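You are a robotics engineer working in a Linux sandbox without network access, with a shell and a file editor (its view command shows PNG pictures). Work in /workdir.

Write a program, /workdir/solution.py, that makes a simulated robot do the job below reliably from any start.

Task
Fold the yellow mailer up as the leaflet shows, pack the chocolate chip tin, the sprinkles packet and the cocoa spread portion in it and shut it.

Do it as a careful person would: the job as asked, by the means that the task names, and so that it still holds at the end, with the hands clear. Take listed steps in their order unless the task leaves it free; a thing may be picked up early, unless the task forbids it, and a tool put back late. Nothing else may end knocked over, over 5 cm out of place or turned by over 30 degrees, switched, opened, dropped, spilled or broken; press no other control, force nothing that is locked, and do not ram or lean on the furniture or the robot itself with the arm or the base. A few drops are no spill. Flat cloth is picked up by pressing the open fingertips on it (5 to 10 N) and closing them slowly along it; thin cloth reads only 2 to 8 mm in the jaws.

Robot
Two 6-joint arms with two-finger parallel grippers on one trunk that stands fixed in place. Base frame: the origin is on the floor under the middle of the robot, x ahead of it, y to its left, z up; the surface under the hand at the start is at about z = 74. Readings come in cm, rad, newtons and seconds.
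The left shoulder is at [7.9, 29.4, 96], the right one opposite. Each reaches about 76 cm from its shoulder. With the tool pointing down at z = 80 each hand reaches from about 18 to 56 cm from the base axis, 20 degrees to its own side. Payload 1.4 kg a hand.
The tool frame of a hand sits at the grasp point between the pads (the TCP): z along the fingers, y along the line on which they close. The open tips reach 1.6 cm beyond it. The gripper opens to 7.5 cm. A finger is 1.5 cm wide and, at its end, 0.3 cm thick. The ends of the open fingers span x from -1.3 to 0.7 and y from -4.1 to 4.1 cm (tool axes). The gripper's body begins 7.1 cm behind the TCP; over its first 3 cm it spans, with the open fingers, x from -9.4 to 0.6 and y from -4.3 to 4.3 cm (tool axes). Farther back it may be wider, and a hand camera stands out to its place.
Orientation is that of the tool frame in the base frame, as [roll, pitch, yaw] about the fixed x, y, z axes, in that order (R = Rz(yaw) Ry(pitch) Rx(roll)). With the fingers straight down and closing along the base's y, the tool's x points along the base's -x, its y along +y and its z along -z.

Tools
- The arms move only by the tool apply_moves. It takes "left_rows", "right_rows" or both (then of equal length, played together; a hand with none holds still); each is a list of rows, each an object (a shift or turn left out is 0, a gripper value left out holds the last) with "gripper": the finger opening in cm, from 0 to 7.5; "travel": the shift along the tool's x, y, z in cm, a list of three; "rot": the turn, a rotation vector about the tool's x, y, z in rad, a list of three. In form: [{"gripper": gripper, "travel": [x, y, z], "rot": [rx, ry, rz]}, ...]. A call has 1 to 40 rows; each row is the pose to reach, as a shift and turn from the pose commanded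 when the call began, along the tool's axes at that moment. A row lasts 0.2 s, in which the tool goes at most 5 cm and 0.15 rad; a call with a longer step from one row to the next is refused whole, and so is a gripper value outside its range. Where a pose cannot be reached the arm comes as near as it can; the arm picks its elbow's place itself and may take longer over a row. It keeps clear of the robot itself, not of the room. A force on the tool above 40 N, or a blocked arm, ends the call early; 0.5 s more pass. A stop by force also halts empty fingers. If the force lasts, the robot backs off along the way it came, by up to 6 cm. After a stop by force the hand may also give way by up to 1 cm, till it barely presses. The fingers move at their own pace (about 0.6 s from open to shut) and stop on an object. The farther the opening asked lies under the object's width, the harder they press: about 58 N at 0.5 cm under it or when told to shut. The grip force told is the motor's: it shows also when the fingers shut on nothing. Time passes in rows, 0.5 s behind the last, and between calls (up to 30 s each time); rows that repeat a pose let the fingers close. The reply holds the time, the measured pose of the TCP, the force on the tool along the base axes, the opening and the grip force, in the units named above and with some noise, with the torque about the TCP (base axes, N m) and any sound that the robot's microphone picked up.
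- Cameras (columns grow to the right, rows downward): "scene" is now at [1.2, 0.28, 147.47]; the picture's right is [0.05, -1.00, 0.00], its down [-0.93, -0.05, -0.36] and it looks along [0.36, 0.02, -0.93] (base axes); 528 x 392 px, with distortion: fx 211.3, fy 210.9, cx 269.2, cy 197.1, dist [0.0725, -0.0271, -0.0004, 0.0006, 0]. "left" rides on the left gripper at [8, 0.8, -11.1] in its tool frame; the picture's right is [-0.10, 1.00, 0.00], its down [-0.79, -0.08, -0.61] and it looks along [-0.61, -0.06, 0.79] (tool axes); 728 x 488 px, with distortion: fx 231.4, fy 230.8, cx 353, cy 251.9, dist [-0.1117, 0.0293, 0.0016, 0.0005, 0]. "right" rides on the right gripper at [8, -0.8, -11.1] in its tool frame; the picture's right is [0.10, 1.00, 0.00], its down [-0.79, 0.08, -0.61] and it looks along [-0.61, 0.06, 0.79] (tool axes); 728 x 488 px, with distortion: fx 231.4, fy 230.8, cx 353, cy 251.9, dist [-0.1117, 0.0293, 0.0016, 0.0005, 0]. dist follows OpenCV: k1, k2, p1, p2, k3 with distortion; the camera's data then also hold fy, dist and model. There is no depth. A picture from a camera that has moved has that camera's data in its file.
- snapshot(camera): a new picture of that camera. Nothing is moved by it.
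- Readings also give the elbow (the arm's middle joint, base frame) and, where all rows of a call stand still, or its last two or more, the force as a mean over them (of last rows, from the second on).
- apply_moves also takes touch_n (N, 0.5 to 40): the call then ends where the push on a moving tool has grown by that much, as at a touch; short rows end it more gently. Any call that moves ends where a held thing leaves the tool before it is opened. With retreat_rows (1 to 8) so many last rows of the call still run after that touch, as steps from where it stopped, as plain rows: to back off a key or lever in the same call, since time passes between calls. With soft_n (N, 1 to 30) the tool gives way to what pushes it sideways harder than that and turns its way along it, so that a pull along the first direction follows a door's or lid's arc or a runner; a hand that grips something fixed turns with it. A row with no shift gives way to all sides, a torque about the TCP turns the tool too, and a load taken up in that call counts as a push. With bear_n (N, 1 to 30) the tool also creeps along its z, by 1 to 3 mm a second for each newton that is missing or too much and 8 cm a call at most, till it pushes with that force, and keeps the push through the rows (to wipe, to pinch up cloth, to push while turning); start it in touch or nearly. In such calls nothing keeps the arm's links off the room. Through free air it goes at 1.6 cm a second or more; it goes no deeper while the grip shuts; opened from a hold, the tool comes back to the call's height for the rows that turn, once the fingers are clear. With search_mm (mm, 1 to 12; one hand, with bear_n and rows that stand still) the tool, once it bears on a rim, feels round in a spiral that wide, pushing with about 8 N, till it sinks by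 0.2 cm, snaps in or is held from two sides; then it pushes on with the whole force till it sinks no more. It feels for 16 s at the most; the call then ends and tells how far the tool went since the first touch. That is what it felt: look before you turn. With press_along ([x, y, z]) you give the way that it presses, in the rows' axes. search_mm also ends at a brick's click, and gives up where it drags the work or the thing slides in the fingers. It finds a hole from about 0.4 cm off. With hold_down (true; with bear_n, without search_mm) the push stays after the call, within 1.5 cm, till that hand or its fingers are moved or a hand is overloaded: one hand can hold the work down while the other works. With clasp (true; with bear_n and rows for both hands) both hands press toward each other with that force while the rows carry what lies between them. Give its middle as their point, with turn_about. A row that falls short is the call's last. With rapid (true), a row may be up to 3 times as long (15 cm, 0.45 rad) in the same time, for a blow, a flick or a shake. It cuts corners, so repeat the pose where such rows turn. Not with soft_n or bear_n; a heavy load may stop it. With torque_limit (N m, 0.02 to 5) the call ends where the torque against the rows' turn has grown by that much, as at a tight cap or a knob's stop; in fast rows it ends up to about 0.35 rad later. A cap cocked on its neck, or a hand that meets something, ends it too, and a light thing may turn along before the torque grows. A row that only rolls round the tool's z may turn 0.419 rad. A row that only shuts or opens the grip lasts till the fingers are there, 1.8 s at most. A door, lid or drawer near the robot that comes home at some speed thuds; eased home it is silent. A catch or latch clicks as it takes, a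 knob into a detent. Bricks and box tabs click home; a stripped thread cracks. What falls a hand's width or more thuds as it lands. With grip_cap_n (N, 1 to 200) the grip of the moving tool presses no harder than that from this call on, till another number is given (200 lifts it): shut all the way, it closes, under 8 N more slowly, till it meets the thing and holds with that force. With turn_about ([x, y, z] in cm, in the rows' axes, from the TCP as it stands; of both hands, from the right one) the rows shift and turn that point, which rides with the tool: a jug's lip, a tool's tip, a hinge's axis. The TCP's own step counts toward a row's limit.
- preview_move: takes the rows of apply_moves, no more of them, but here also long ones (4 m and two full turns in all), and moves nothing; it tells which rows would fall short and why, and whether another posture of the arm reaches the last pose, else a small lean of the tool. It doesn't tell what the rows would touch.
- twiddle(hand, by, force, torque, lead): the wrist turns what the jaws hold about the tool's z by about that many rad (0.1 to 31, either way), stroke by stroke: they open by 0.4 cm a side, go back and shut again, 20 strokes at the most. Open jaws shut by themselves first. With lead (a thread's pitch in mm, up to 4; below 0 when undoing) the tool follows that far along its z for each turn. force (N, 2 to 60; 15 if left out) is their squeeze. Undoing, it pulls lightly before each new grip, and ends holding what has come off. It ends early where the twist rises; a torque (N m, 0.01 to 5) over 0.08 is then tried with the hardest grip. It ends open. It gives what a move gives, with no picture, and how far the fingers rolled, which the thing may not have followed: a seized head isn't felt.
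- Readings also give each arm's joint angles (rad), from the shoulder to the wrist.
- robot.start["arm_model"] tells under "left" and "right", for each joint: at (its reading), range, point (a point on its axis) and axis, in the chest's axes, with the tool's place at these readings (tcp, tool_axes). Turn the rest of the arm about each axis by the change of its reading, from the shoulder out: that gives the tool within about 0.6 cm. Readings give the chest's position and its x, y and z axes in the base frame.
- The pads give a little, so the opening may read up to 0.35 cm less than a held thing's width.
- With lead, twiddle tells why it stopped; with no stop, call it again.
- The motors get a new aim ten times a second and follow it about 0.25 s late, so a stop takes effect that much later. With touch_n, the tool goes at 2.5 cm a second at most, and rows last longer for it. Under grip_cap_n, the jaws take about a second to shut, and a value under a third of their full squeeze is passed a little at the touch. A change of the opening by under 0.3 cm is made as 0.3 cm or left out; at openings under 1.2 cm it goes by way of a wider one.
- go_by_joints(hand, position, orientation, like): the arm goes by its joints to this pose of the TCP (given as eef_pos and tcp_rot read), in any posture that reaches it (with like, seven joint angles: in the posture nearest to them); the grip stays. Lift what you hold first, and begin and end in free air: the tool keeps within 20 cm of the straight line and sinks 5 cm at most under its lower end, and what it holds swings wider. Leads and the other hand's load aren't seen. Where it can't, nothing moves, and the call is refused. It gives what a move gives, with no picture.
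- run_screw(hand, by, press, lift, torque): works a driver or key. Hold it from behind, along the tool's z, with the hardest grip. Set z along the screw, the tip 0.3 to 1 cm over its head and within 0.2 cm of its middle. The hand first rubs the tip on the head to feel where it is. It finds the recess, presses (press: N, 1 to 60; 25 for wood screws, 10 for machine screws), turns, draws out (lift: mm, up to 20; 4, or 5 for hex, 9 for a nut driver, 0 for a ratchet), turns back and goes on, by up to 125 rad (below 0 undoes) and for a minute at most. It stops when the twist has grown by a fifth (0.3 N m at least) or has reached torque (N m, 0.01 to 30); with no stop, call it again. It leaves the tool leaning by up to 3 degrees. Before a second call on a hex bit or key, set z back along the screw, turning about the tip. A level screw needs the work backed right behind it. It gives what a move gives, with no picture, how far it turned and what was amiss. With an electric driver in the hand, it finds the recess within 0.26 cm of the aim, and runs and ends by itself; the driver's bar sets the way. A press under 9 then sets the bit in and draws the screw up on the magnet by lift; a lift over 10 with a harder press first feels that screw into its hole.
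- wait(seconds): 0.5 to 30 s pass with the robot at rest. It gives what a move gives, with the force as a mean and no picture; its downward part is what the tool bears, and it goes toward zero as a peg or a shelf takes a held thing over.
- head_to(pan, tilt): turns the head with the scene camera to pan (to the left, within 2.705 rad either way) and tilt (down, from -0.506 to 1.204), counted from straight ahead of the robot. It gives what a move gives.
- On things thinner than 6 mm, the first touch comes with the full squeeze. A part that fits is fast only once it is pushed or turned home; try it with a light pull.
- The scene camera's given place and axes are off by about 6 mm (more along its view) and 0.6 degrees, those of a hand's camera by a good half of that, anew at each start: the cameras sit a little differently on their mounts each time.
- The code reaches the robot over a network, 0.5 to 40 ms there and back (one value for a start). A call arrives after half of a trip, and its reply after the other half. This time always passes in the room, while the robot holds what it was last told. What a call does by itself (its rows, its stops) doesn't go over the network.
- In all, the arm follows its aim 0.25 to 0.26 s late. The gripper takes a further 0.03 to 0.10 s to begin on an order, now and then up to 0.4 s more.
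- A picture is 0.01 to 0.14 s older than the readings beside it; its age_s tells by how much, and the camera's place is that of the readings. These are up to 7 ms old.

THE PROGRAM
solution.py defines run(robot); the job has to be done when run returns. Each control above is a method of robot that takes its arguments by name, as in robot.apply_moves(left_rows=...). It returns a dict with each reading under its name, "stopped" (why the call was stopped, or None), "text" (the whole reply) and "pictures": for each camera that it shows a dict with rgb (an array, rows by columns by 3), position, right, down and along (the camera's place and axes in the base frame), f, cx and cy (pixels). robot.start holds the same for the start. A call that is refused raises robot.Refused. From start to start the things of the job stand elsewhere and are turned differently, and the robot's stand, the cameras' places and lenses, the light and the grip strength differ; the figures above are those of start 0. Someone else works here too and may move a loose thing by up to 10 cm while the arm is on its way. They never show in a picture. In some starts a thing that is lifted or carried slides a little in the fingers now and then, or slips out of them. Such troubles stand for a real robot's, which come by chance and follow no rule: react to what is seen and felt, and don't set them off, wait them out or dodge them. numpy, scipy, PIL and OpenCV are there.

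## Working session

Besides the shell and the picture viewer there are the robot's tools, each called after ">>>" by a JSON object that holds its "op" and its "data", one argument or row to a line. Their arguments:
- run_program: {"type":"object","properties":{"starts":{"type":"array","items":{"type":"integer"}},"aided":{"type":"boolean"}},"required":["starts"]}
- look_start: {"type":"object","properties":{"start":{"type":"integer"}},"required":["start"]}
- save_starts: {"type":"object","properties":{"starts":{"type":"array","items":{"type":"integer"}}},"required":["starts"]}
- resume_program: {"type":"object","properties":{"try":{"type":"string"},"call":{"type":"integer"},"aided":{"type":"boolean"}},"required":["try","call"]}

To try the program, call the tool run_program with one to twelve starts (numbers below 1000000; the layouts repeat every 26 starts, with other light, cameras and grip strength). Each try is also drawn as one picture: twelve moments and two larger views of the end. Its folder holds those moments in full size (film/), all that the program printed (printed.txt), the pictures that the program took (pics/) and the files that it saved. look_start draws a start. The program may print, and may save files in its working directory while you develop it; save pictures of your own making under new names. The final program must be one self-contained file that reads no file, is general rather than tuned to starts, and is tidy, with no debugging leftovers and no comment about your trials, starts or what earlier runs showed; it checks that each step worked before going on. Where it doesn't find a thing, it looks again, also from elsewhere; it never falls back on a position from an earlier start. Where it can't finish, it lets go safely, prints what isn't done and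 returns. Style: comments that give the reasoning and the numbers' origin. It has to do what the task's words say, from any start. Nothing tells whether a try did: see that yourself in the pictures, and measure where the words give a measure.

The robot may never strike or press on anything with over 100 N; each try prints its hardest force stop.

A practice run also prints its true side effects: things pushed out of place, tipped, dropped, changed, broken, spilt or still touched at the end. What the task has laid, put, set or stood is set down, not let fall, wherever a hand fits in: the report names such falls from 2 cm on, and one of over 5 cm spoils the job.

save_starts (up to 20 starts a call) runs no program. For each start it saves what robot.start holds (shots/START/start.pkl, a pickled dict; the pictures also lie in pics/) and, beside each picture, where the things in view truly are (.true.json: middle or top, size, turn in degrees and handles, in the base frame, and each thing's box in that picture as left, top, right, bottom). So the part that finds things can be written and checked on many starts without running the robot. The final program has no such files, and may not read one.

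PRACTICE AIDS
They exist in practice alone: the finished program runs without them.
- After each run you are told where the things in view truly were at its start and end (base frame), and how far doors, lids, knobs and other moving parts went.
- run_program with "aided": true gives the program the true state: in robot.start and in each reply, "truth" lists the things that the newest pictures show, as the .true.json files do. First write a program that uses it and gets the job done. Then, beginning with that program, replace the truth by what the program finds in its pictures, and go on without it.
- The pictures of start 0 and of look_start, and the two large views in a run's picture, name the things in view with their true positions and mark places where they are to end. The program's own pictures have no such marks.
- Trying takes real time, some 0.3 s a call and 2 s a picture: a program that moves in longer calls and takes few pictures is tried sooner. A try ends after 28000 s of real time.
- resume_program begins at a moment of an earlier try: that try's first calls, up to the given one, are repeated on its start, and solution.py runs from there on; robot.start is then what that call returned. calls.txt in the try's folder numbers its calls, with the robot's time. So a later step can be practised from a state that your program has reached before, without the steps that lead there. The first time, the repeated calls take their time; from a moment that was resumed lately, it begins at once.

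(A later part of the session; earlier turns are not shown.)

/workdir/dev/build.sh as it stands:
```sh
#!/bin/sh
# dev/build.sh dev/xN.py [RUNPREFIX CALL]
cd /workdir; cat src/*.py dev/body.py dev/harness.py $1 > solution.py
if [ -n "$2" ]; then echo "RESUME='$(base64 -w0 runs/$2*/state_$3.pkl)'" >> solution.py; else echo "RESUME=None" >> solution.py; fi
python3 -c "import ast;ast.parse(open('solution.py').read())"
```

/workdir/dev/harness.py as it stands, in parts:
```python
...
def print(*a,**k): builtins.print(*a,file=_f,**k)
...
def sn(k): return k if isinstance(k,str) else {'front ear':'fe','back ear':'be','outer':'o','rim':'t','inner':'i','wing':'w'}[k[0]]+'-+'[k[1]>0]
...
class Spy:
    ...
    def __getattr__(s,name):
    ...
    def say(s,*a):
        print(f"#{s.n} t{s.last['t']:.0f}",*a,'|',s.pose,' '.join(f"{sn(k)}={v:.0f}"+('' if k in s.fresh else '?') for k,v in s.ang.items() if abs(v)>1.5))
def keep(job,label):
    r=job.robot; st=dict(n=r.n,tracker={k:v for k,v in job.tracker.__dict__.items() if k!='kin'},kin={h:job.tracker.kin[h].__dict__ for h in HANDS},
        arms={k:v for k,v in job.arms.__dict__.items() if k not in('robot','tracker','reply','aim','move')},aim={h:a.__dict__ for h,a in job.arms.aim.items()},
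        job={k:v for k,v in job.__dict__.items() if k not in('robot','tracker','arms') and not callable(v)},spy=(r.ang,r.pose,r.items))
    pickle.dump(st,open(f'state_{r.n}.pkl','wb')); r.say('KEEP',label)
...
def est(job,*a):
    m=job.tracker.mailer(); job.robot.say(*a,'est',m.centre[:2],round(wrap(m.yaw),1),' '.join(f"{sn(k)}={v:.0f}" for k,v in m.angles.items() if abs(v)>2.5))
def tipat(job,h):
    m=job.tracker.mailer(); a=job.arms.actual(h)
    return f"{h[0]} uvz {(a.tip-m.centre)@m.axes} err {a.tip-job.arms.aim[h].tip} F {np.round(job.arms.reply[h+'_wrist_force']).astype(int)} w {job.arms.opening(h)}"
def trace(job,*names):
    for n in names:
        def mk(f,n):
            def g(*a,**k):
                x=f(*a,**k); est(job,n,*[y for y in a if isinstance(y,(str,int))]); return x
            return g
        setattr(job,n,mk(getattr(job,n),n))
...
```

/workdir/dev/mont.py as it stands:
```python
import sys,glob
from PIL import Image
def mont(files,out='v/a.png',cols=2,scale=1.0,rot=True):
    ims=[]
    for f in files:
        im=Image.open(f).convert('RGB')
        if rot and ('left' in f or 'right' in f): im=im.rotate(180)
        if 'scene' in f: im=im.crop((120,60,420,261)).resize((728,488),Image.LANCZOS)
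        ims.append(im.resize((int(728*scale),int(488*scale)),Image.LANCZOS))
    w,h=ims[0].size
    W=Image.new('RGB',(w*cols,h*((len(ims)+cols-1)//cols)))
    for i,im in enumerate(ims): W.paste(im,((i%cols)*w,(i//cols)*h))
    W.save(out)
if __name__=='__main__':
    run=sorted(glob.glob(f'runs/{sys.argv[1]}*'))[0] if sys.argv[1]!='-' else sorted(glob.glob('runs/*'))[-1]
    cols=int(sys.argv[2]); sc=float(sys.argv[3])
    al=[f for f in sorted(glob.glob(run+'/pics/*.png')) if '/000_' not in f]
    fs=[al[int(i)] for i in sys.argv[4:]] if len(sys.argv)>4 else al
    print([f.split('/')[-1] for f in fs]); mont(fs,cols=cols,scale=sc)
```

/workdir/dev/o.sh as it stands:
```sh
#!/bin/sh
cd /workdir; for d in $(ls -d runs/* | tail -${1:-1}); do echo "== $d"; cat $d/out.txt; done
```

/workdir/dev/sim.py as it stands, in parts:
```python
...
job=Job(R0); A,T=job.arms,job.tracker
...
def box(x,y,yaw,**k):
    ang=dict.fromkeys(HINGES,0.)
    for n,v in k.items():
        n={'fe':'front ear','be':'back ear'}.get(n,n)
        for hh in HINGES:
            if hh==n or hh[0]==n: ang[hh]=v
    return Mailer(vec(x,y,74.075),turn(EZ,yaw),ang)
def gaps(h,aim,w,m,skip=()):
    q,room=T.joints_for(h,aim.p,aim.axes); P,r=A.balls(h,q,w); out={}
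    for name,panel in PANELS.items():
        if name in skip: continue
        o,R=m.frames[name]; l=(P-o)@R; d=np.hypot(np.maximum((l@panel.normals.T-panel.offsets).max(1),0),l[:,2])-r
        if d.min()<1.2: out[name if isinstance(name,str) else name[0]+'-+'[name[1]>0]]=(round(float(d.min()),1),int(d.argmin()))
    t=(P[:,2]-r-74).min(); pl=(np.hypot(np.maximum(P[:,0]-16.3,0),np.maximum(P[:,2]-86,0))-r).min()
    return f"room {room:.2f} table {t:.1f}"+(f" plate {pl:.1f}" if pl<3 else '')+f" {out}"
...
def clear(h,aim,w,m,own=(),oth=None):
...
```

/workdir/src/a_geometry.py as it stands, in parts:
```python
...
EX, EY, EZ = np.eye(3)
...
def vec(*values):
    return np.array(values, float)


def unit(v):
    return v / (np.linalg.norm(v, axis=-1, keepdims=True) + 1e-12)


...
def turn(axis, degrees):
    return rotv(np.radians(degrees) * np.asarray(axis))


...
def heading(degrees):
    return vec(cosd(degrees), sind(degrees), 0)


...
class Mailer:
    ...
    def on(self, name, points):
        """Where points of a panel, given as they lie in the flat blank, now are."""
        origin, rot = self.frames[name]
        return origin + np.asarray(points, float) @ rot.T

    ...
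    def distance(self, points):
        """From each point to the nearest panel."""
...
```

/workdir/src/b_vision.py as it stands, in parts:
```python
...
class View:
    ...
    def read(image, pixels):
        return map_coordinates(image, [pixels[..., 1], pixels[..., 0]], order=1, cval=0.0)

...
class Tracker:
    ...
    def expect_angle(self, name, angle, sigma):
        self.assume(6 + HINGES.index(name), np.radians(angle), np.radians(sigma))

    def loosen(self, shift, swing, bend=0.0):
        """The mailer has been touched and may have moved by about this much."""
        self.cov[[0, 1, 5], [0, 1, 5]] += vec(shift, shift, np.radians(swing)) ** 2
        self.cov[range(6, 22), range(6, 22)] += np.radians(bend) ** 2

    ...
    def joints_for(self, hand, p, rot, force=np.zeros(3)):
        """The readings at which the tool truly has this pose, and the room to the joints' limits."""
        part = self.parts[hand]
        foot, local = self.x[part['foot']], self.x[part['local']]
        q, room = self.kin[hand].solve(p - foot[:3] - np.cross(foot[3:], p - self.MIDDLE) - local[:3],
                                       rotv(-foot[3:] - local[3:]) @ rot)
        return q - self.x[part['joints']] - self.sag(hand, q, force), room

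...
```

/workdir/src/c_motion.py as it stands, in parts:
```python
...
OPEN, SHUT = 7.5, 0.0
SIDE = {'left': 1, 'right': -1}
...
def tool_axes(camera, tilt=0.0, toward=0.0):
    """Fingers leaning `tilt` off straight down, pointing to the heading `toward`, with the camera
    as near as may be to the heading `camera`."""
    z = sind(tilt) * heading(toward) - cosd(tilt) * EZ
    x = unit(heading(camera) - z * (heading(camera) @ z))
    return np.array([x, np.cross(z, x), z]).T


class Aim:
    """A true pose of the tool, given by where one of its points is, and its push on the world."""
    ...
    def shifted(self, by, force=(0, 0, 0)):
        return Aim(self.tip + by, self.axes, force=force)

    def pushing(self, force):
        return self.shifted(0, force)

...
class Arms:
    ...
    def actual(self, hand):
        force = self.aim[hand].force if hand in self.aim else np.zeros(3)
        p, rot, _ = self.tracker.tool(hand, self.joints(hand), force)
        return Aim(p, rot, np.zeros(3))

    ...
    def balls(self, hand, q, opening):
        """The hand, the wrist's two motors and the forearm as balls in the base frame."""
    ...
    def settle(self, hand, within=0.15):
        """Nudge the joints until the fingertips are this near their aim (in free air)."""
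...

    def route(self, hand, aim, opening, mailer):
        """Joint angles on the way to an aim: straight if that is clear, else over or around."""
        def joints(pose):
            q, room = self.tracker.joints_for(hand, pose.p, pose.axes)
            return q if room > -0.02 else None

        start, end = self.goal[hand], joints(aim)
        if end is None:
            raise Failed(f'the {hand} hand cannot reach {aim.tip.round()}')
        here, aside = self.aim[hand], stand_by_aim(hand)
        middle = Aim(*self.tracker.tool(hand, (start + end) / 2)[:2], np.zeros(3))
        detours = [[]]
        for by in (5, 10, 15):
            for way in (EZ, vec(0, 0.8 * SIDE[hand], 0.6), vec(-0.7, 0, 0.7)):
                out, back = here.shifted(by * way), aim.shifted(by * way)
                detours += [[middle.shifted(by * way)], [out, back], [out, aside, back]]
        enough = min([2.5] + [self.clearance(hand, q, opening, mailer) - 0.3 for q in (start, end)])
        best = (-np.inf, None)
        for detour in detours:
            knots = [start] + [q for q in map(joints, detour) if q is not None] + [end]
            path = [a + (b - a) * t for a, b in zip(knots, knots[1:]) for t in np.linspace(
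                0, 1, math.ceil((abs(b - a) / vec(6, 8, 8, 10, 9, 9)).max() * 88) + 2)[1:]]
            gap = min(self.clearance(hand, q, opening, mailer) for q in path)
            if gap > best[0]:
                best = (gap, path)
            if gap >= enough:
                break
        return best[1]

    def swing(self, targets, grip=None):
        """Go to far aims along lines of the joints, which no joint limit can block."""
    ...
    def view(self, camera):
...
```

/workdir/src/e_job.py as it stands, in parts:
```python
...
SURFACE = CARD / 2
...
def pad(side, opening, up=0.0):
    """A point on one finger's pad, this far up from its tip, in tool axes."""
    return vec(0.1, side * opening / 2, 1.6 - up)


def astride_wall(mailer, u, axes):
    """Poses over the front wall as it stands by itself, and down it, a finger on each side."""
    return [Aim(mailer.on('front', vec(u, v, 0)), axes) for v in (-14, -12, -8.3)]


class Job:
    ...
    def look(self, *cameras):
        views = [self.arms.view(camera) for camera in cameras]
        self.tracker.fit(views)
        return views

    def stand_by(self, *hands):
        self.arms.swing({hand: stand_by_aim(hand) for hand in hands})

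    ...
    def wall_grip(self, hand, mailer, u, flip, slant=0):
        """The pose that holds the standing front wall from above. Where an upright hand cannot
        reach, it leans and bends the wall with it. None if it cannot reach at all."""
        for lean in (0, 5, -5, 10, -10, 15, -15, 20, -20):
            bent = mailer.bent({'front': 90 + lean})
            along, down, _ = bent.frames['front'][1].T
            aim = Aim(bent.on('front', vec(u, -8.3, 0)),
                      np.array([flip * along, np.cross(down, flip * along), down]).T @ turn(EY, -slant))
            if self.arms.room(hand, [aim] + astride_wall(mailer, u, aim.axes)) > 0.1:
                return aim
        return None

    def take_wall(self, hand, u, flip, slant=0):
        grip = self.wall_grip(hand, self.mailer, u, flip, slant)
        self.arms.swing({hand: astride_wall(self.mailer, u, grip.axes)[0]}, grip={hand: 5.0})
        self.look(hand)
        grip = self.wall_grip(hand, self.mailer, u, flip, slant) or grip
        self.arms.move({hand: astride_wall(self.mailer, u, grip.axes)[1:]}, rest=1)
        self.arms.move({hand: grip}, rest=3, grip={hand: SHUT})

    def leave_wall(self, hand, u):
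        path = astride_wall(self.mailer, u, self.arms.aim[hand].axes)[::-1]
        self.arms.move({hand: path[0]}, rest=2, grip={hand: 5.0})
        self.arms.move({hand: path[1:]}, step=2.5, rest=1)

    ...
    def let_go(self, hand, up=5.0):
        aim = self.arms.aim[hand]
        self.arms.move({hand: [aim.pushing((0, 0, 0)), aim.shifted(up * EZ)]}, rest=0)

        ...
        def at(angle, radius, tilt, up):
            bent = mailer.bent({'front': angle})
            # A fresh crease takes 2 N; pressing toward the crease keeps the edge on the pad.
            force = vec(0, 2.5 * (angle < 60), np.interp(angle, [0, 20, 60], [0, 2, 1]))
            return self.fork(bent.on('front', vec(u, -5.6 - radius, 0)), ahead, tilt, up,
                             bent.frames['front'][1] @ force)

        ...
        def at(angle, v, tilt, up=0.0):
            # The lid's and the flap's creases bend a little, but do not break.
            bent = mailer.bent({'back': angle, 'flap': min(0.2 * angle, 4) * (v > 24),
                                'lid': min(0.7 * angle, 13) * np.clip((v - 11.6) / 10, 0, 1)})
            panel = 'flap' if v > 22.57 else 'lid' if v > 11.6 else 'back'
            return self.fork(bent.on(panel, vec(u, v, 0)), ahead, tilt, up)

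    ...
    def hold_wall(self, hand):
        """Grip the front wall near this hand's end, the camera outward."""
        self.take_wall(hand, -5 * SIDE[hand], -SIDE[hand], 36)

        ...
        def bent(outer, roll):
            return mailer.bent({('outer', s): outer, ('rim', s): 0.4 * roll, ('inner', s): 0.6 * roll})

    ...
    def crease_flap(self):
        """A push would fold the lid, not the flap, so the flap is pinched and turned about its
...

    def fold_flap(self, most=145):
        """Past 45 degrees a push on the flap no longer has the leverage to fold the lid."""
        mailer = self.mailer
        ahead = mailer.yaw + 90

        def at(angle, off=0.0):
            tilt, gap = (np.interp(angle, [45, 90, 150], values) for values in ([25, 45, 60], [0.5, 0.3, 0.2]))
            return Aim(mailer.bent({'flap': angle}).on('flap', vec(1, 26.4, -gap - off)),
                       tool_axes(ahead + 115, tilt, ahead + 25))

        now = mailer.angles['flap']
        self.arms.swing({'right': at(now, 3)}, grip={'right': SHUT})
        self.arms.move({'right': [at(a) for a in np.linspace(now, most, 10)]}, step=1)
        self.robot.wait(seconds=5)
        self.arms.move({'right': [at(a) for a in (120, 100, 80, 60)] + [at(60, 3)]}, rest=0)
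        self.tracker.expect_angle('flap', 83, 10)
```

View /workdir/v/a.png

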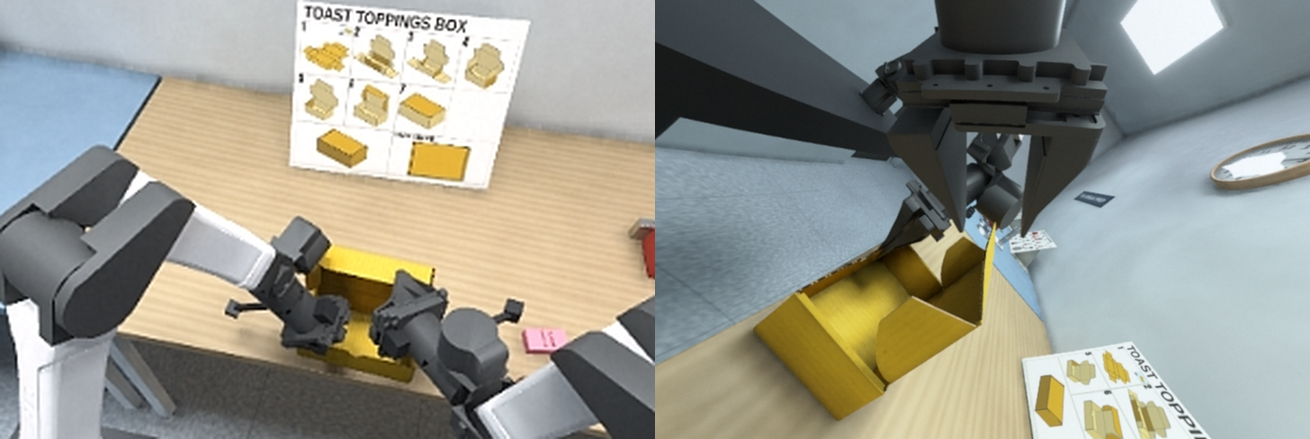

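```bash
cd /workdir && cat > dev/t22.py <<'E'
exec(open('dev/sim.py').read())
base=dict(front=90,back=90,fe=90,be=90,outer=90,rim=90,inner=90,wing=82)
m=box(42,2.7,-93,**base)
for u,sl in ((-5,36),(-6.5,36),(-5,50),(-6.5,50),(-5,60)):
  H=job.wall_grip('left',m,u,-1,sl)
  P,r=A.balls('left',T.joints_for('left',H.p,H.axes)[0],0)
  print(u,sl,((P[30:34]-m.centre)@m.axes).round(1).tolist())
  for f in (45,76,120): print('   ',gaps('left',H,0,m.bent({'flap':f})))
E
python3 dev/t22.py; grep -n "leant" runs/*/out.txt | head
```

```text
-5 36 [[-20.4, -5.6, 8.7], [-11.0, -2.9, 20.9], [-9.7, 0.2, 21.9], [-12.9, -7.4, 27.2]]
    room 0.96 table 2.6 {'front': (-0.7, 4), 'flap': (-0.3, 32), 'rim-': (1.1, 10), 'inner-': (1.1, 10)}
    room 0.96 table 2.6 {'front': (-0.7, 4), 'flap': (1.0, 32), 'rim-': (1.1, 10), 'inner-': (1.1, 10)}
    room 0.96 table 2.6 {'front': (-0.7, 4), 'rim-': (1.1, 10), 'inner-': (1.1, 10)}
-6.5 36 [[-21.9, -5.6, 8.7], [-12.6, -2.9, 20.8], [-11.4, 0.3, 21.7], [-14.2, -7.3, 27.2]]
    room 0.92 table 2.6 {'front': (-0.7, 4), 'flap': (1.1, 32), 'front ear-': (0.1, 7), 'outer-': (0.2, 6), 'rim-': (-0.2, 6), 'inner-': (-0.2, 6)}
    room 0.92 table 2.6 {'front': (-0.7, 4), 'front ear-': (0.1, 7), 'outer-': (0.2, 6), 'rim-': (-0.2, 6), 'inner-': (-0.2, 6)}
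    room 0.92 table 2.6 {'front': (-0.7, 4), 'front ear-': (0.1, 7), 'outer-': (0.2, 6), 'rim-': (-0.2, 6), 'inner-': (-0.2, 6)}
-5 50 [[-21.4, -5.6, 4.8], [-15.3, -2.9, 18.8], [-14.3, 0.3, 20.0], [-16.7, -7.9, 24.9]]
    room 0.71 table 2.5 {'front': (-0.7, 4), 'front ear-': (0.1, 11), 'outer-': (-0.0, 10), 'rim-': (-0.1, 10), 'inner-': (-0.1, 10)}
    room 0.71 table 2.5 {'front': (-0.7, 4), 'front ear-': (0.1, 11), 'outer-': (-0.0, 10), 'rim-': (-0.1, 10), 'inner-': (-0.1, 10)}
    room 0.71 table 2.5 {'front': (-0.7, 4), 'front ear-': (0.1, 11), 'outer-': (-0.0, 10), 'rim-': (-0.1, 10), 'inner-': (-0.1, 10)}
-6.5 50 [[-22.9, -5.6, 4.8], [-16.9, -2.8, 18.7], [-16.1, 0.5, 19.7], [-18.1, -7.6, 25.0]]
    room 0.70 table 2.5 {'front': (-0.7, 4), 'front ear-': (-0.9, 6), 'outer-': (-0.8, 6), 'rim-': (-1.1, 6), 'inner-': (-1.2, 6)}
    room 0.70 table 2.5 {'front': (-0.7, 4), 'front ear-': (-0.9, 6), 'outer-': (-0.8, 6), 'rim-': (-1.1, 6), 'inner-': (-1.2, 6)}
    room 0.70 table 2.5 {'front': (-0.7, 4), 'front ear-': (-0.9, 6), 'outer-': (-0.8, 6), 'rim-': (-1.1, 6), 'inner-': (-1.2, 6)}
-5 60 [[-21.5, -5.6, 1.9], [-17.9, -2.9, 16.8], [-17.2, 0.4, 18.0], [-19.1, -8.1, 22.6]]
    room 0.53 table -0.1 {'front': (-0.7, 4), 'front ear-': (-0.4, 10), 'outer-': (-0.8, 10), 'rim-': (-0.8, 10), 'inner-': (-0.4, 10)}
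    room 0.53 table -0.1 {'front': (-0.7, 4), 'front ear-': (-0.4, 10), 'outer-': (-0.8, 10), 'rim-': (-0.8, 10), 'inner-': (-0.4, 10)}
    room 0.53 table -0.1 {'front': (-0.7, 4), 'front ear-': (-0.4, 10), 'outer-': (-0.8, 10), 'rim-': (-0.8, 10), 'inner-': (-0.4, 10)}
runs/039_start4/out.txt:12:   ! 188 None ['the left forearm leant on something, up to 5 N']
runs/039_start4/out.txt:14:   ! 190 None ['the left forearm leant on something, up to 12 N']
runs/039_start4/out.txt:18:   ! 192 None ['the left forearm leant on something, up to 12 N']
runs/056_start6/out.txt:15:   ! 225 None ['the left forearm leant on something, up to 5 N']
runs/056_start6/out.txt:18:   ! 228 None ['the left forearm leant on something, up to 10 N']
runs/056_start6/out.txt:20:   ! 229 None ['the left forearm leant on something, up to 9 N']
```

```bash
cd /workdir && cat > dev/t22.py <<'E'
exec(open('dev/sim.py').read())
base=dict(front=90,back=90,fe=90,be=90,outer=90,rim=90,inner=90,wing=82)
for x,y,yaw in((42,2.7,-93),(45,-2,-87)):
 m=box(x,y,yaw,**base)
 for u,sl,up in ((-5,44,0.8),(-4.5,48,0.8),(-4,50,0.5),(-5,48,1)):
  H=job.wall_grip('left',m,u,-1,sl).shifted(up*EZ)
  print(u,sl,up,[clear('left',H,0,m.bent({'flap':f,'lid':5}),own=('front',))[1] for f in(0,45)],round(min((m.bent({'flap':f,'lid':5}).distance(A.balls('left',T.joints_for('left',H.p,H.axes)[0],0)[0][31:])-3.3).min() for f in(20,45,76)),1))
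E
python3 dev/t22.py
```

```text
-5 44 0.8 [(0.9, ('inner', -1)), (0.9, ('inner', -1))] 1.8
-4.5 48 0.8 [(0.9, ('rim', -1)), (0.9, ('rim', -1))] 2.3
-4 50 0.5 [(0.7, ('inner', -1)), (0.7, ('inner', -1))] 2.2
-5 48 1 [(0.7, ('inner', -1)), (0.7, ('inner', -1))] 2.8
-5 44 0.8 [(0.9, ('inner', -1)), (0.9, ('inner', -1))] 1.4
-4.5 48 0.8 [(0.9, ('rim', -1)), (0.9, ('rim', -1))] 2.0
-4 50 0.5 [(0.7, ('inner', -1)), (0.7, ('inner', -1))] 1.9
-5 48 1 [(0.7, ('inner', -1)), (0.7, ('inner', -1))] 2.5
```

```bash
cd /workdir && python3 - <<'E'
s=open('src/e_job.py').read()
s=s.replace("aim = Aim(bent.on('front', vec(u, -8.3, 0)),","aim = Aim(bent.on('front', vec(u, -9.3 if slant else -8.3, 0)),")
s=s.replace("for v in (-14, -12, -8.3)]","for v in (-14, -12, -9.3)]")
s=s.replace("self.take_wall(hand, -5 * SIDE[hand], -SIDE[hand], 36)","self.take_wall(hand, -5 * SIDE[hand], -SIDE[hand], 46)")
s+='''
    def tuck_flap(self):
        """The far finger draws the lid over by its ridge, bearing down so that the box stays put.
        The flap's end clears the front wall only if it is bent by over 104 degrees as the lid passes
        61, so the near finger squeezes it to 116 there."""
        mailer, u = self.mailer, 1.0
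        ahead = mailer.yaw + 90

        def draw(lid, tilt, opening=OPEN, press=0.0, off=0.0):
            bent, axes = mailer.bent({'lid': lid}), tool_axes(ahead - 90, tilt, ahead)
            up = 2.5 * (tilt > lid)
            place = bent.on('lid', vec(u, 20.07 + up, -SURFACE)) + off * EZ
            force = -press * bent.frames['lid'][1][:, 1]
            return Aim(place, axes, pad(np.sign(axes[:, 1] @ heading(ahead)), opening, up), force), opening

        def squeeze(lid, flap):
            bent = mailer.bent({'lid': lid, 'flap': flap})
            span = bent.on('lid', vec(u, 20.07, -SURFACE)) - bent.on('flap', vec(u, 25.87, -SURFACE))
            return draw(lid, np.degrees(np.arcsin(unit(span)[2])), np.linalg.norm(span))

        now = mailer.angles['lid']
        self.arms.swing({'right': draw(now, 50, off=4)[0]}, grip={'right': OPEN})
        for part in ([draw(now, 50, off=0.5)] + [draw(lid, 50, press=2.5) for lid in np.linspace(now, 40, 9)],
                     [draw(48, tilt) for tilt in (47, 35, 20, 6)],
                     [squeeze(48, flap) for flap in (70, 85, 100, 116)],
                     [squeeze(lid, 116) for lid in (54, 60, 65, 70)],
                     [draw(72, 30, 4.6)] + [draw(lid, 15, 5.0) for lid in (75, 80, 85, 90)]):
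            aims, openings = zip(*part)
            self.arms.move({'right': list(aims)}, step=0.7, grip={'right': openings})
        self.arms.move({'right': self.arms.aim['right'].pushing(-6 * EZ)}, rest=4)
        self.let_go('right', 6)
        self.tracker.expect_angle('lid', 85, 8)
        self.tracker.expect_angle('flap', 90, 3)
'''
open('src/e_job.py','w').write(s)
E
cat >> dev/harness.py <<'E'
def filmy(job,hand,cams,*names):
    A,r=job.arms,job.robot; mv=A.move
    def move(*a,**k):
        mv(*a,**k)
        for c in cams: A.view(c)
        print(' ',r.n,tipat(job,hand),' '.join(f"{sn(n)}={r.ang.get(n,0):.0f}"+('' if n in r.fresh else '?') for n in names),r.pose)
    A.move=move
E
cat > dev/x17.py <<'E'
def trial(job):
    A,T,r=job.arms,job.tracker,job.robot
    trace(job,'hold_wall','leave_wall','crease_flap','fold_flap')
    def wait(**k):
        x=r.__getattr__('wait')(**k); A.view('scene'); r.say('held'); return x
    r.wait=wait
    job.stand_by('right'); job.leave_wall('left',-5); job.hold_wall('left')
    job.crease_flap(); T.expect_angle('lid',3,6); job.look('right'); est(job); keep(job,'creased')
    job.fold_flap(); T.expect_angle('lid',3,6); job.look('right'); est(job)
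    job.stand_by('right'); job.leave_wall('left',-5)
    m=job.mailer; A.swing({'left':Aim(m.at(-17,-1,9),tool_axes(m.yaw+180,45,m.yaw)@turn(EZ,0) if 0 else tool_axes(m.yaw,45,m.yaw))})
    T.loosen(.3,1); job.look('scene','left','right'); est(job); keep(job,'flap')
    filmy(job,'right',['left'],'lid','flap',('wing',1),('wing',-1))
    job.tuck_flap(); del A.move; r.wait(seconds=5); job.stand_by('right'); job.look('scene','left'); est(job)
E
python3 - <<'E'
exec(open('/workdir/dev/sim.py').read().replace("'src/","'/workdir/src/"))
m=box(42,2.7,-93,front=90,back=90,fe=90,be=90,outer=90,rim=90,inner=90,wing=82,flap=83)
for cam in (m.yaw,m.yaw+90,m.yaw-90):
  a=Aim(m.at(-17,-1,9),tool_axes(cam,45,m.yaw)); print(gaps('left',a,5,m))
E
sh dev/build.sh dev/x17.py 056 220
```

```text
room 0.69 table 8.1 {}
room -0.89 table 7.0 {}
room 0.60 table 7.0 {}
```

```bash
cd /workdir && sed -i 's/Aim(m.at(-17,-1,9),tool_axes(m.yaw+180,45,m.yaw)@turn(EZ,0) if 0 else tool_axes(m.yaw,45,m.yaw))/Aim(m.at(-13,-3,13),tool_axes(m.yaw+180,45,m.yaw))/' dev/x17.py && sed -i "s/m.yaw+180,45,m.yaw))})/m.yaw+180,45,m.yaw))},grip={'left':OPEN})/" dev/x17.py && sh dev/build.sh dev/x17.py 056 220
```

```text
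(no output)
```

>>> {"op": "resume_program", "data": {
  "try": "runs/056_start6",
  "call": 220,
  "aided": true
}}

```text
start 6: the program ran to its end; ended at 590 s after 34 calls; force stops 0; side effects: none; picture: runs/057_start6/film.png
truly, at the start (base frame, cm): yellow mailer middle [46.2, 19.1, 74.1], turned -93.0 degrees; chocolate chip tin middle [41.1, -17.7, 75.1], turned -37.0 degrees; yellow mailer inside top [46.6, 19.1, 74.2], turned -93.0 degrees; sprinkles packet middle [53.4, -8.6, 75.0], turned 103.0 degrees; cocoa spread portion middle [54.7, 49.7, 74.9], turned 1.0 degrees; yellow mailer right front ear middle [37.1, 7.8, 74.1], turned to -0.0 degrees (shut 90.0, open 0.0); yellow mailer left front ear middle [38.5, 31.4, 74.1], turned to -0.0 degrees (shut 90.0, open 0.0); yellow mailer right inner wall middle [45.1, 0.1, 74.1], turned to 0.0 degrees (shut 90.0, open 0.0); yellow mailer right wall top middle [45.3, 3.3, 74.1], turned to 0.0 degrees (shut 90.0, open 0.0); yellow mailer front wall middle [37.7, 19.6, 74.1], turned to 0.0 degrees (shut 90.0, open 0.0); yellow mailer right outer wall middle [45.5, 6.5, 74.1], turned to -0.0 degrees (shut 90.0, open 0.0); yellow mailer left outer wall middle [47.0, 31.7, 74.1], turned to -0.0 degrees (shut 90.0, open 0.0); yellow mailer left wall top middle [47.1, 34.9, 74.1], turned to 0.0 degrees (shut 90.0, open 0.0); yellow mailer left inner wall middle [47.3, 38.1, 74.1], turned to 0.0 degrees (shut 90.0, open 0.0); yellow mailer left back ear middle [55.3, 30.4, 74.1], turned to 0.0 degrees (shut 90.0, open 0.0); yellow mailer right back ear middle [54.0, 6.8, 74.1], turned to 0.0 degrees (shut 90.0, open 0.0)
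truly, at the end (base frame, cm): yellow mailer middle [42.3, 3.1, 74.1], turned -97.0 degrees; chocolate chip tin middle [38.0, -24.7, 75.1], turned -66.0 degrees; yellow mailer inside top [42.7, 3.0, 74.2], turned -97.0 degrees; cocoa spread portion middle [54.7, 49.7, 74.9], turned 1.0 degrees; yellow mailer tuck flap middle [45.4, 2.7, 93.0], turned to 40.9 degrees (shut 90.0, open 0.0); yellow mailer lid middle [47.5, 2.5, 85.6], turned to 1.7 degrees (shut 90.0, open 0.0); yellow mailer right lid wing middle [44.2, -6.3, 85.6], turned to 82.1 degrees (shut 90.0, open 0.0); yellow mailer left lid wing middle [46.4, 11.8, 85.6], turned to 79.2 degrees (shut 90.0, open 0.0); yellow mailer left wall top middle [43.4, 12.4, 80.1], turned to 84.4 degrees (shut 90.0, open 0.0); yellow mailer back wall middle [47.8, 2.4, 77.1], turned to 90.9 degrees (shut 90.0, open 0.0); yellow mailer right wall top middle [41.2, -6.2, 80.1], turned to 93.3 degrees (shut 90.0, open 0.0); yellow mailer left outer wall middle [43.5, 12.6, 77.1], turned to 89.6 degrees (shut 90.0, open 0.0); yellow mailer left inner wall middle [43.4, 12.1, 77.2], turned to 94.9 degrees (shut 90.0, open 0.0); yellow mailer right inner wall middle [41.2, -6.0, 77.1], turned to 86.7 degrees (shut 90.0, open 0.0); yellow mailer right back ear middle [44.3, -6.6, 76.9], turned to 89.5 degrees (shut 90.0, open 0.0); yellow mailer front wall middle [36.8, 3.8, 77.1], turned to 90.0 degrees (shut 90.0, open 0.0)
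truly, parts that move: yellow mailer right front ear turns from 90 (shut) to 0 (open) degrees: -0 at the start, -0 to 89.5 on the way, 89.5 at the end; yellow mailer left front ear turns from 90 (shut) to 0 (open) degrees: -0 at the start, -0 to -0 on the way, -0 at the end; yellow mailer right inner wall turns from 90 (shut) to 0 (open) degrees: 0 at the start, 0 to 86.9 on the way, 86.7 at the end; yellow mailer right wall top turns from 90 (shut) to 0 (open) degrees: 0 at the start, 0 to 93.5 on the way, 93.3 at the end; yellow mailer front wall turns from 90 (shut) to 0 (open) degrees: 0 at the start, 0 to 90.6 on the way, 90 at the end; yellow mailer right outer wall turns from 90 (shut) to 0 (open) degrees: -0 at the start, -0 to 89.6 on the way, 89.6 at the end; yellow mailer left outer wall turns from 90 (shut) to 0 (open) degrees: -0 at the start, -0 to 89.6 on the way, 89.6 at the end; yellow mailer left wall top turns from 90 (shut) to 0 (open) degrees: 0 at the start, 0 to 84.4 on the way, 84.4 at the end
```

```bash
cd /workdir && sh dev/o.sh | sed -E 's/(fe|be|o|t|i)[-+]=[0-9]+\??\ ?//g'
```

```text
== runs/057_start6
#223 t528 leave_wall left -5 est [42.06  2.7 ] -93.1 front=89 back=90 w+=82 w-=80 | ([41.8, 2.9, 74.1], -93.0, 0) front=90 back=89 w-=80 w+=82?
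#227 t532 hold_wall left est [42.    2.74] -93.0 front=89 back=90 w+=82 w-=79 | ([41.6, 2.9, 74.1], -93.0, 0) front=90 back=89 w-=79 w+=82?
#233 t547 held | ([41.8, 2.9, 74.1], -93.0, 0) front=89 back=89 w-=79 lid=2 w+=82 flap=76
#236 t552 crease_flap est [42.    2.74] -93.0 front=89 back=90 flap=45 w+=82 w-=79 | ([41.7, 2.9, 74.1], -93.0, 0) front=90 back=89 w-=79 w+=82 flap=41
#237 t552 est [42.    2.72] -93.0 front=89 back=90 flap=45 w+=82 w-=78 | ([41.7, 2.9, 74.1], -93.0, 0) front=90 back=89 w-=79 w+=82 flap=41
#237 t552 KEEP creased | ([41.7, 2.9, 74.1], -93.0, 0) front=90 back=89 w-=79 w+=82 flap=41
#242 t569 held | ([41.7, 2.9, 74.1], -93.0, 0) front=90 back=91 w-=79 lid=8 w+=82 flap=71
#243 t572 fold_flap est [42.    2.72] -93.0 front=89 back=90 flap=83 w+=82 w-=78 | ([41.7, 2.9, 74.2], -93.0, 1) front=90 back=91 w-=79 lid=2 w+=82 flap=41
#244 t572 est [41.98  2.72] -93.1 front=89 back=90 lid=5 flap=90 w+=84 w-=80 | ([41.7, 2.9, 74.2], -93.0, 1) front=90 back=91 w-=79 lid=2 w+=82 flap=41
#247 t579 leave_wall left -5 est [41.98  2.72] -93.1 front=89 back=90 lid=5 flap=90 w+=84 w-=80 | ([41.7, 2.9, 74.1], -93.0, 0) front=90 back=91 w-=79 lid=2 w+=82 flap=41
   moved 248 ['_run_code', 'swing', 'move'] ([42.3, 3.1, 74.1], -97.0, 0)
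#251 t581 est [42.42  2.91] -96.7 front=90 back=90 lid=4 flap=90 w+=84 w-=80 | ([42.3, 3.1, 74.1], -97.0, 0) front=90 back=91 w-=79 lid=2 w+=82 flap=41
#251 t581 KEEP flap | ([42.3, 3.1, 74.1], -97.0, 0) front=90 back=91 w-=79 lid=2 w+=82 flap=41
  253 r uvz [ 1.13  4.34 16.34] err [-0.   -0.13 -0.12] F [-2 -2  0] w 7.46 lid=2 flap=41 w+=82 w-=79 ([42.3, 3.1, 74.1], -97.0, 0)
   ! 254 None ['right hand out of reach, approached as far as the arm can: row 4 (row 4: the arm would meet the other arm; short by 0.5 cm and 0.0 rad)']
   hands close 254 1.4 plate j5
  File "solution.py", line 1280, in tuck_flap
    self.arms.move({'right': list(aims)}, step=0.7, grip={'right': openings})
  File "solution.py", line 1409, in move
    mv(*a,**k)
  File "solution.py", line 718, in move
    self.play(rows, jaws, options)
  File "solution.py", line 754, in play
    raise Failed(self.reply['stopped'] or 'an arm fell short of its path')
<run_path>.Failed: an arm fell short of its path

#254 t590 end | ([42.3, 3.1, 74.1], -97.0, 0) front=90? back=91 w-=79 lid=2 w+=82 flap=41
```

```bash
cd /workdir && ls runs/057_start6/pics/*.png | tail -12 | xargs -n1 basename | tr '\n' ' '; python3 dev/mont.py - 2 0.9 -6 -5 -3 -1
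```

```text
267_right.png 272_left.png 281_scene.png 285_right.png 290_scene.png 292_right.png 297_scene.png 298_left.png 299_right.png 301_left.png ['290_scene.png', '292_right.png', '298_left.png', '301_left.png']
```

View /workdir/v/a.png

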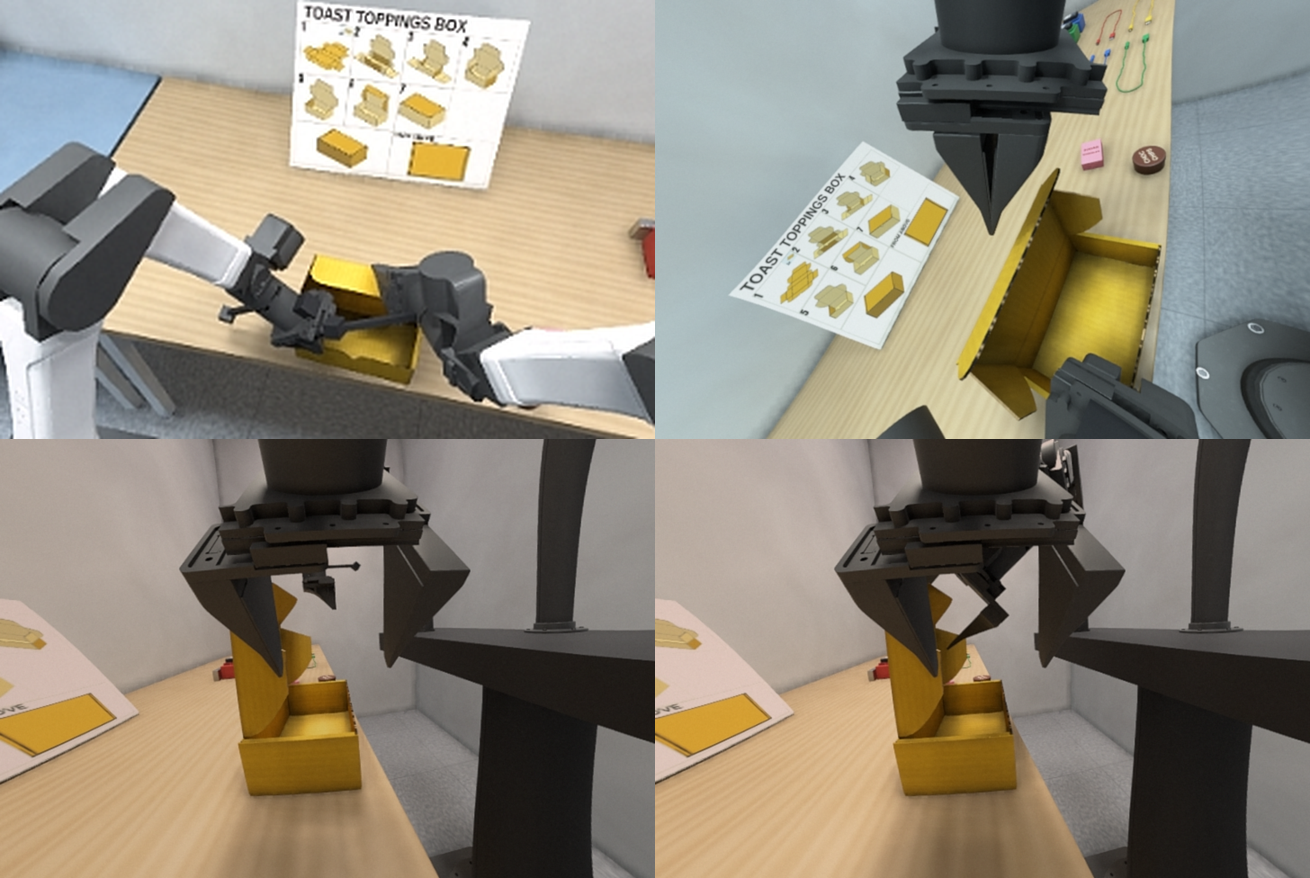

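```bash
cd /workdir && cat > dev/x18.py <<'E'
def trial(job):
    A,T,r=job.arms,job.tracker,job.robot
    mailer=job.mailer; ahead=mailer.yaw+90
    def at(angle,off=0.0,give=1):
        tilt,gap=(np.interp(angle,[45,90,150],values) for values in([20,35,60],[0.4,0.2,0.2]))
        lid=give*np.interp(angle,[42,50,60,75,90,110,130],[0,7,12,13,9,2,-1])
        return Aim(mailer.bent({'flap':angle,'lid':lid}).on('flap',vec(1,26.8,-gap-off)),tool_axes(ahead+115,tilt,ahead+25))
    A.swing({'right':at(42,3)},grip={'right':SHUT}); A.move({'right':at(42,.5)}); A.settle('right')
    filmy(job,'right',['right'],'lid','flap','back')
    for a in (45,52,60,70,80,90,105,120,135,150): A.move({'right':at(a)},step=.7)
    del A.move
    r.wait(seconds=5)
    A.move({'right':[at(a,0,0) for a in(120,100,80,60)]+[at(60,3,0)]},rest=0)
    T.expect_angle('flap',83,15); T.expect_angle('lid',3,6); job.look('right'); est(job)
    job.stand_by('right'); job.leave_wall('left',-5); job.stand_by('left'); T.loosen(.3,1); job.look('scene'); est(job); keep(job,'flap')
E
sh dev/build.sh dev/x18.py 057 237; cat > dev/oo.sh <<'E'
sh /workdir/dev/o.sh $1 | sed -E 's/(fe|be|o|t|i)[-+]=[0-9]+\??\ ?//g'
E
```

```text
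(no output)
```

>>> {"op": "resume_program", "data": {
  "try": "runs/057_start6",
  "call": 237,
  "aided": true
}}

```text
start 6: the program ran to its end; ended at 601 s after 35 calls; force stops 0; side effects: none; picture: runs/058_start6/film.png
truly, at the start (base frame, cm): yellow mailer middle [46.2, 19.1, 74.1], turned -93.0 degrees; chocolate chip tin middle [41.1, -17.7, 75.1], turned -37.0 degrees; yellow mailer inside top [46.6, 19.1, 74.2], turned -93.0 degrees; sprinkles packet middle [53.4, -8.6, 75.0], turned 103.0 degrees; cocoa spread portion middle [54.7, 49.7, 74.9], turned 1.0 degrees; yellow mailer right front ear middle [37.1, 7.8, 74.1], turned to -0.0 degrees (shut 90.0, open 0.0); yellow mailer left front ear middle [38.5, 31.4, 74.1], turned to -0.0 degrees (shut 90.0, open 0.0); yellow mailer right inner wall middle [45.1, 0.1, 74.1], turned to 0.0 degrees (shut 90.0, open 0.0); yellow mailer right wall top middle [45.3, 3.3, 74.1], turned to 0.0 degrees (shut 90.0, open 0.0); yellow mailer front wall middle [37.7, 19.6, 74.1], turned to 0.0 degrees (shut 90.0, open 0.0); yellow mailer right outer wall middle [45.5, 6.5, 74.1], turned to -0.0 degrees (shut 90.0, open 0.0); yellow mailer left outer wall middle [47.0, 31.7, 74.1], turned to -0.0 degrees (shut 90.0, open 0.0); yellow mailer left wall top middle [47.1, 34.9, 74.1], turned to 0.0 degrees (shut 90.0, open 0.0); yellow mailer left inner wall middle [47.3, 38.1, 74.1], turned to 0.0 degrees (shut 90.0, open 0.0); yellow mailer left back ear middle [55.3, 30.4, 74.1], turned to 0.0 degrees (shut 90.0, open 0.0); yellow mailer right back ear middle [54.0, 6.8, 74.1], turned to 0.0 degrees (shut 90.0, open 0.0)
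truly, at the end (base frame, cm): yellow mailer middle [41.6, 2.9, 74.1], turned -93.0 degrees; chocolate chip tin middle [38.0, -24.7, 75.1], turned -66.0 degrees; yellow mailer inside top [42.0, 2.9, 74.2], turned -93.0 degrees; sprinkles packet middle [48.1, -27.7, 75.0], turned -169.0 degrees; cocoa spread portion middle [54.7, 49.7, 74.9], turned 1.0 degrees; yellow mailer left lid wing middle [45.4, 11.9, 85.7], turned to 79.4 degrees (shut 90.0, open 0.0); yellow mailer left wall top middle [42.2, 12.3, 80.1], turned to 84.4 degrees (shut 90.0, open 0.0); yellow mailer left outer wall middle [42.2, 12.5, 77.1], turned to 89.6 degrees (shut 90.0, open 0.0); yellow mailer left inner wall middle [42.2, 12.0, 77.2], turned to 94.9 degrees (shut 90.0, open 0.0); yellow mailer right lid wing middle [44.3, -6.3, 85.7], turned to 82.1 degrees (shut 90.0, open 0.0); yellow mailer right wall top middle [41.1, -6.4, 80.1], turned to 93.3 degrees (shut 90.0, open 0.0); yellow mailer tuck flap middle [45.1, 2.7, 93.0], turned to 43.2 degrees (shut 90.0, open 0.0); yellow mailer right outer wall middle [41.1, -6.7, 77.1], turned to 89.6 degrees (shut 90.0, open 0.0); yellow mailer right inner wall middle [41.1, -6.2, 77.1], turned to 86.7 degrees (shut 90.0, open 0.0); yellow mailer right back ear middle [44.2, -6.6, 76.9], turned to 89.5 degrees (shut 90.0, open 0.0); yellow mailer lid middle [47.1, 2.6, 85.6], turned to -0.1 degrees (shut 90.0, open 0.0)
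truly, parts that move: yellow mailer right front ear turns from 90 (shut) to 0 (open) degrees: -0 at the start, -0 to 89.5 on the way, 89.5 at the end; yellow mailer left front ear turns from 90 (shut) to 0 (open) degrees: -0 at the start, -0 to -0 on the way, -0 at the end; yellow mailer right inner wall turns from 90 (shut) to 0 (open) degrees: 0 at the start, 0 to 86.8 on the way, 86.7 at the end; yellow mailer right wall top turns from 90 (shut) to 0 (open) degrees: 0 at the start, 0 to 93.4 on the way, 93.3 at the end; yellow mailer front wall turns from 90 (shut) to 0 (open) degrees: 0 at the start, 0 to 90.2 on the way, 90 at the end; yellow mailer right outer wall turns from 90 (shut) to 0 (open) degrees: -0 at the start, -0 to 89.6 on the way, 89.6 at the end; yellow mailer left outer wall turns from 90 (shut) to 0 (open) degrees: -0 at the start, -0 to 89.6 on the way, 89.6 at the end; yellow mailer left wall top turns from 90 (shut) to 0 (open) degrees: 0 at the start, 0 to 84.4 on the way, 84.4 at the end
```

```bash
cd /workdir && sh dev/oo.sh
```

```text
== runs/058_start6
  246 r uvz [ 1.04  2.17 20.12] err [ 0.01 -0.04  0.02] F [4 2 1] w 0.0 lid=3 flap=41 back=90 ([41.7, 2.9, 74.1], -93.0, 0)
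  248 r uvz [ 0.9   0.75 19.9 ] err [0.24 0.09 0.62] F [3 2 1] w 0.0 lid=7 flap=43 back=91 ([41.7, 2.9, 74.1], -93.0, 0)
  250 r uvz [ 0.91 -0.32 19.  ] err [0.36 0.07 0.67] F [3 2 1] w 0.0 lid=9 flap=50 back=91 ([41.7, 2.9, 74.1], -93.0, 0)
  252 r uvz [ 0.76 -0.63 18.44] err [0.42 0.22 0.94] F [3 2 2] w 0.0 lid=11 flap=54 back=91 ([41.7, 2.9, 74.1], -93.0, 0)
  254 r uvz [ 0.7  -0.45 17.97] err [0.49 0.28 1.13] F [2 1 1] w 0.0 lid=12 flap=57 back=91 ([41.7, 2.9, 74.1], -93.0, 0)
  256 r uvz [ 0.6   0.01 17.74] err [0.43 0.38 1.4 ] F [2 2 1] w 0.0 lid=12 flap=59 back=91 ([41.7, 2.9, 74.1], -93.0, 0)
  258 r uvz [ 0.59  1.37 17.49] err [0.64 0.37 1.73] F [1 1 2] w 0.0 lid=10 flap=60 back=91 ([41.7, 2.9, 74.1], -93.0, 0)
  260 r uvz [ 0.5   2.66 17.  ] err [0.99 0.45 2.02] F [1 1 3] w 0.0 lid=11 flap=53 back=91 ([41.7, 2.9, 74.1], -93.0, 0)
  262 r uvz [ 0.5   3.47 16.57] err [0.94 0.45 2.4 ] F [0 2 4] w 0.0 lid=11 flap=62 back=91 ([41.7, 2.9, 74.1], -93.0, 0)
  264 r uvz [ 0.36  4.66 16.75] err [1.31 0.57 3.31] F [0 0 5] w 0.0 lid=5 flap=77 back=91 ([41.7, 2.9, 74.1], -93.0, 0)
#267 t587 est [41.95  2.73] -93.0 front=89 back=90 lid=4 flap=95 w+=84 w-=80 | ([41.7, 2.9, 74.2], -93.0, 1) front=90 back=91 w-=79 lid=2 w+=82 flap=44
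#272 t601 est [41.87  2.75] -93.4 front=89 back=90 lid=4 flap=95 w+=84 w-=80 | ([41.6, 2.9, 74.1], -93.0, 0) front=90? back=91? w-=79 w+=82 flap=43
#272 t601 KEEP flap | ([41.6, 2.9, 74.1], -93.0, 0) front=90? back=91? w-=79 w+=82 flap=43
#272 t601 end | ([41.6, 2.9, 74.1], -93.0, 0) front=90? back=91? w-=79 w+=82 flap=43
```

```bash
cd /workdir && python3 - <<'E'
s=open('src/c_motion.py').read()
s=s.replace('''    def route(self''','''    def follow(self, hand, aims):
        """Step along aims against a springy load. A leaning hand yields a centimetre to 1.4 N, so
        what the fingertips lag behind is added to the push, up to 4 N."""
        extra = np.zeros(3)
        for aim in aims:
            self.move({hand: aim.pushing(aim.force + extra)}, step=0.8, rest=1)
            extra += aim.tip - self.actual(hand).tip
            extra *= 4 / max(4, np.linalg.norm(extra))

    def route(self''')
open('src/c_motion.py','w').write(s)
s=open('src/e_job.py').read()
i=s.index('    def fold_flap(');j=s.index('    def tuck_flap(')
s=s[:i]+'''    def fold_flap(self, most=148):
        """Push the creased flap on. While it points upward, the fingertips also drag toward the
        lid's crease, so that the lid bends no further than it springs back from."""
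        mailer = self.mailer
        ahead = mailer.yaw + 90

        def at(angle, off=0.0, load=1):
            tilt, gap = (np.interp(angle, [45, 90, 150], values) for values in ([20, 35, 60], [0.4, 0.2, 0.2]))
            bent = mailer.bent({'flap': angle, 'lid': load * np.interp(angle, [42, 55, 85, 120], [0, 9, 9, 0])})
            push = load * np.interp(angle, [42, 76, 150], [0, 3.6, 6])
            drag = np.interp(angle, [60, 110], [0.6, 0])
            return Aim(bent.on('flap', vec(1, 26.8, -gap - off)), tool_axes(ahead + 115, tilt, ahead + 25),
                       force=bent.frames['flap'][1] @ vec(0, -drag, 1) * push)

        self.arms.swing({'right': at(42, 3)}, grip={'right': SHUT})
        self.arms.follow('right', [at(42, 0.5)] + [at(a) for a in np.linspace(42, most, 14)])
        self.robot.wait(seconds=5)
        self.arms.move({'right': [at(a, 0, (a - 80) / 70) for a in (125, 100, 80)]
                        + [at(60, 0, 0), at(60, 3, 0)]}, rest=0)
        self.tracker.expect_angle('flap', 83, 15)
        self.tracker.expect_angle('lid', 2, 5)

'''+s[j:]
s=s.replace('''            force = -press * bent.frames['lid'][1][:, 1]
''','''            push = np.interp(lid, [0, 23, 90], [0, 14, 22]) / (8.5 + up) * (off == 0)
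            force = bent.frames['lid'][1] @ vec(0, -press, push)
''')
s=s.replace("def draw(lid, tilt, opening=OPEN, press=0.0, off=0.0):","def draw(lid, tilt, opening=OPEN, off=0.0):")
s=s.replace("            push = np.interp(lid, [0, 23, 90]","            press = np.interp(lid, [25, 50, 80], [2.5, 1.2, 0]) * (off == 0)\n            push = np.interp(lid, [0, 23, 90]")
s=s.replace("draw(lid, 50, press=2.5)","draw(lid, 50)")
open('src/e_job.py','w').write(s)
E
cat > dev/x18.py <<'E'
def trial(job):
    A,T,r=job.arms,job.tracker,job.robot
    filmy(job,'right',['right'],'lid','flap','back')
    job.fold_flap(); del A.move
    job.look('right'); est(job)
    job.stand_by('right'); job.leave_wall('left',-5); job.stand_by('left'); 
    m=job.mailer; A.swing({'left':Aim(m.at(-22,-3,15),tool_axes(m.yaw+180,45,m.yaw))},grip={'left':OPEN})
    T.loosen(.3,1); job.look('scene','left','right'); est(job); keep(job,'flap')
    if r.ang['flap']<70: return
    filmy(job,'right',['left'],'lid','flap',('wing',1),('wing',-1))
    job.tuck_flap(); del A.move; r.wait(seconds=5); job.stand_by('right'); job.look('scene','left'); est(job)
E
sh dev/build.sh dev/x18.py 057 237
```

```text
(no output)
```

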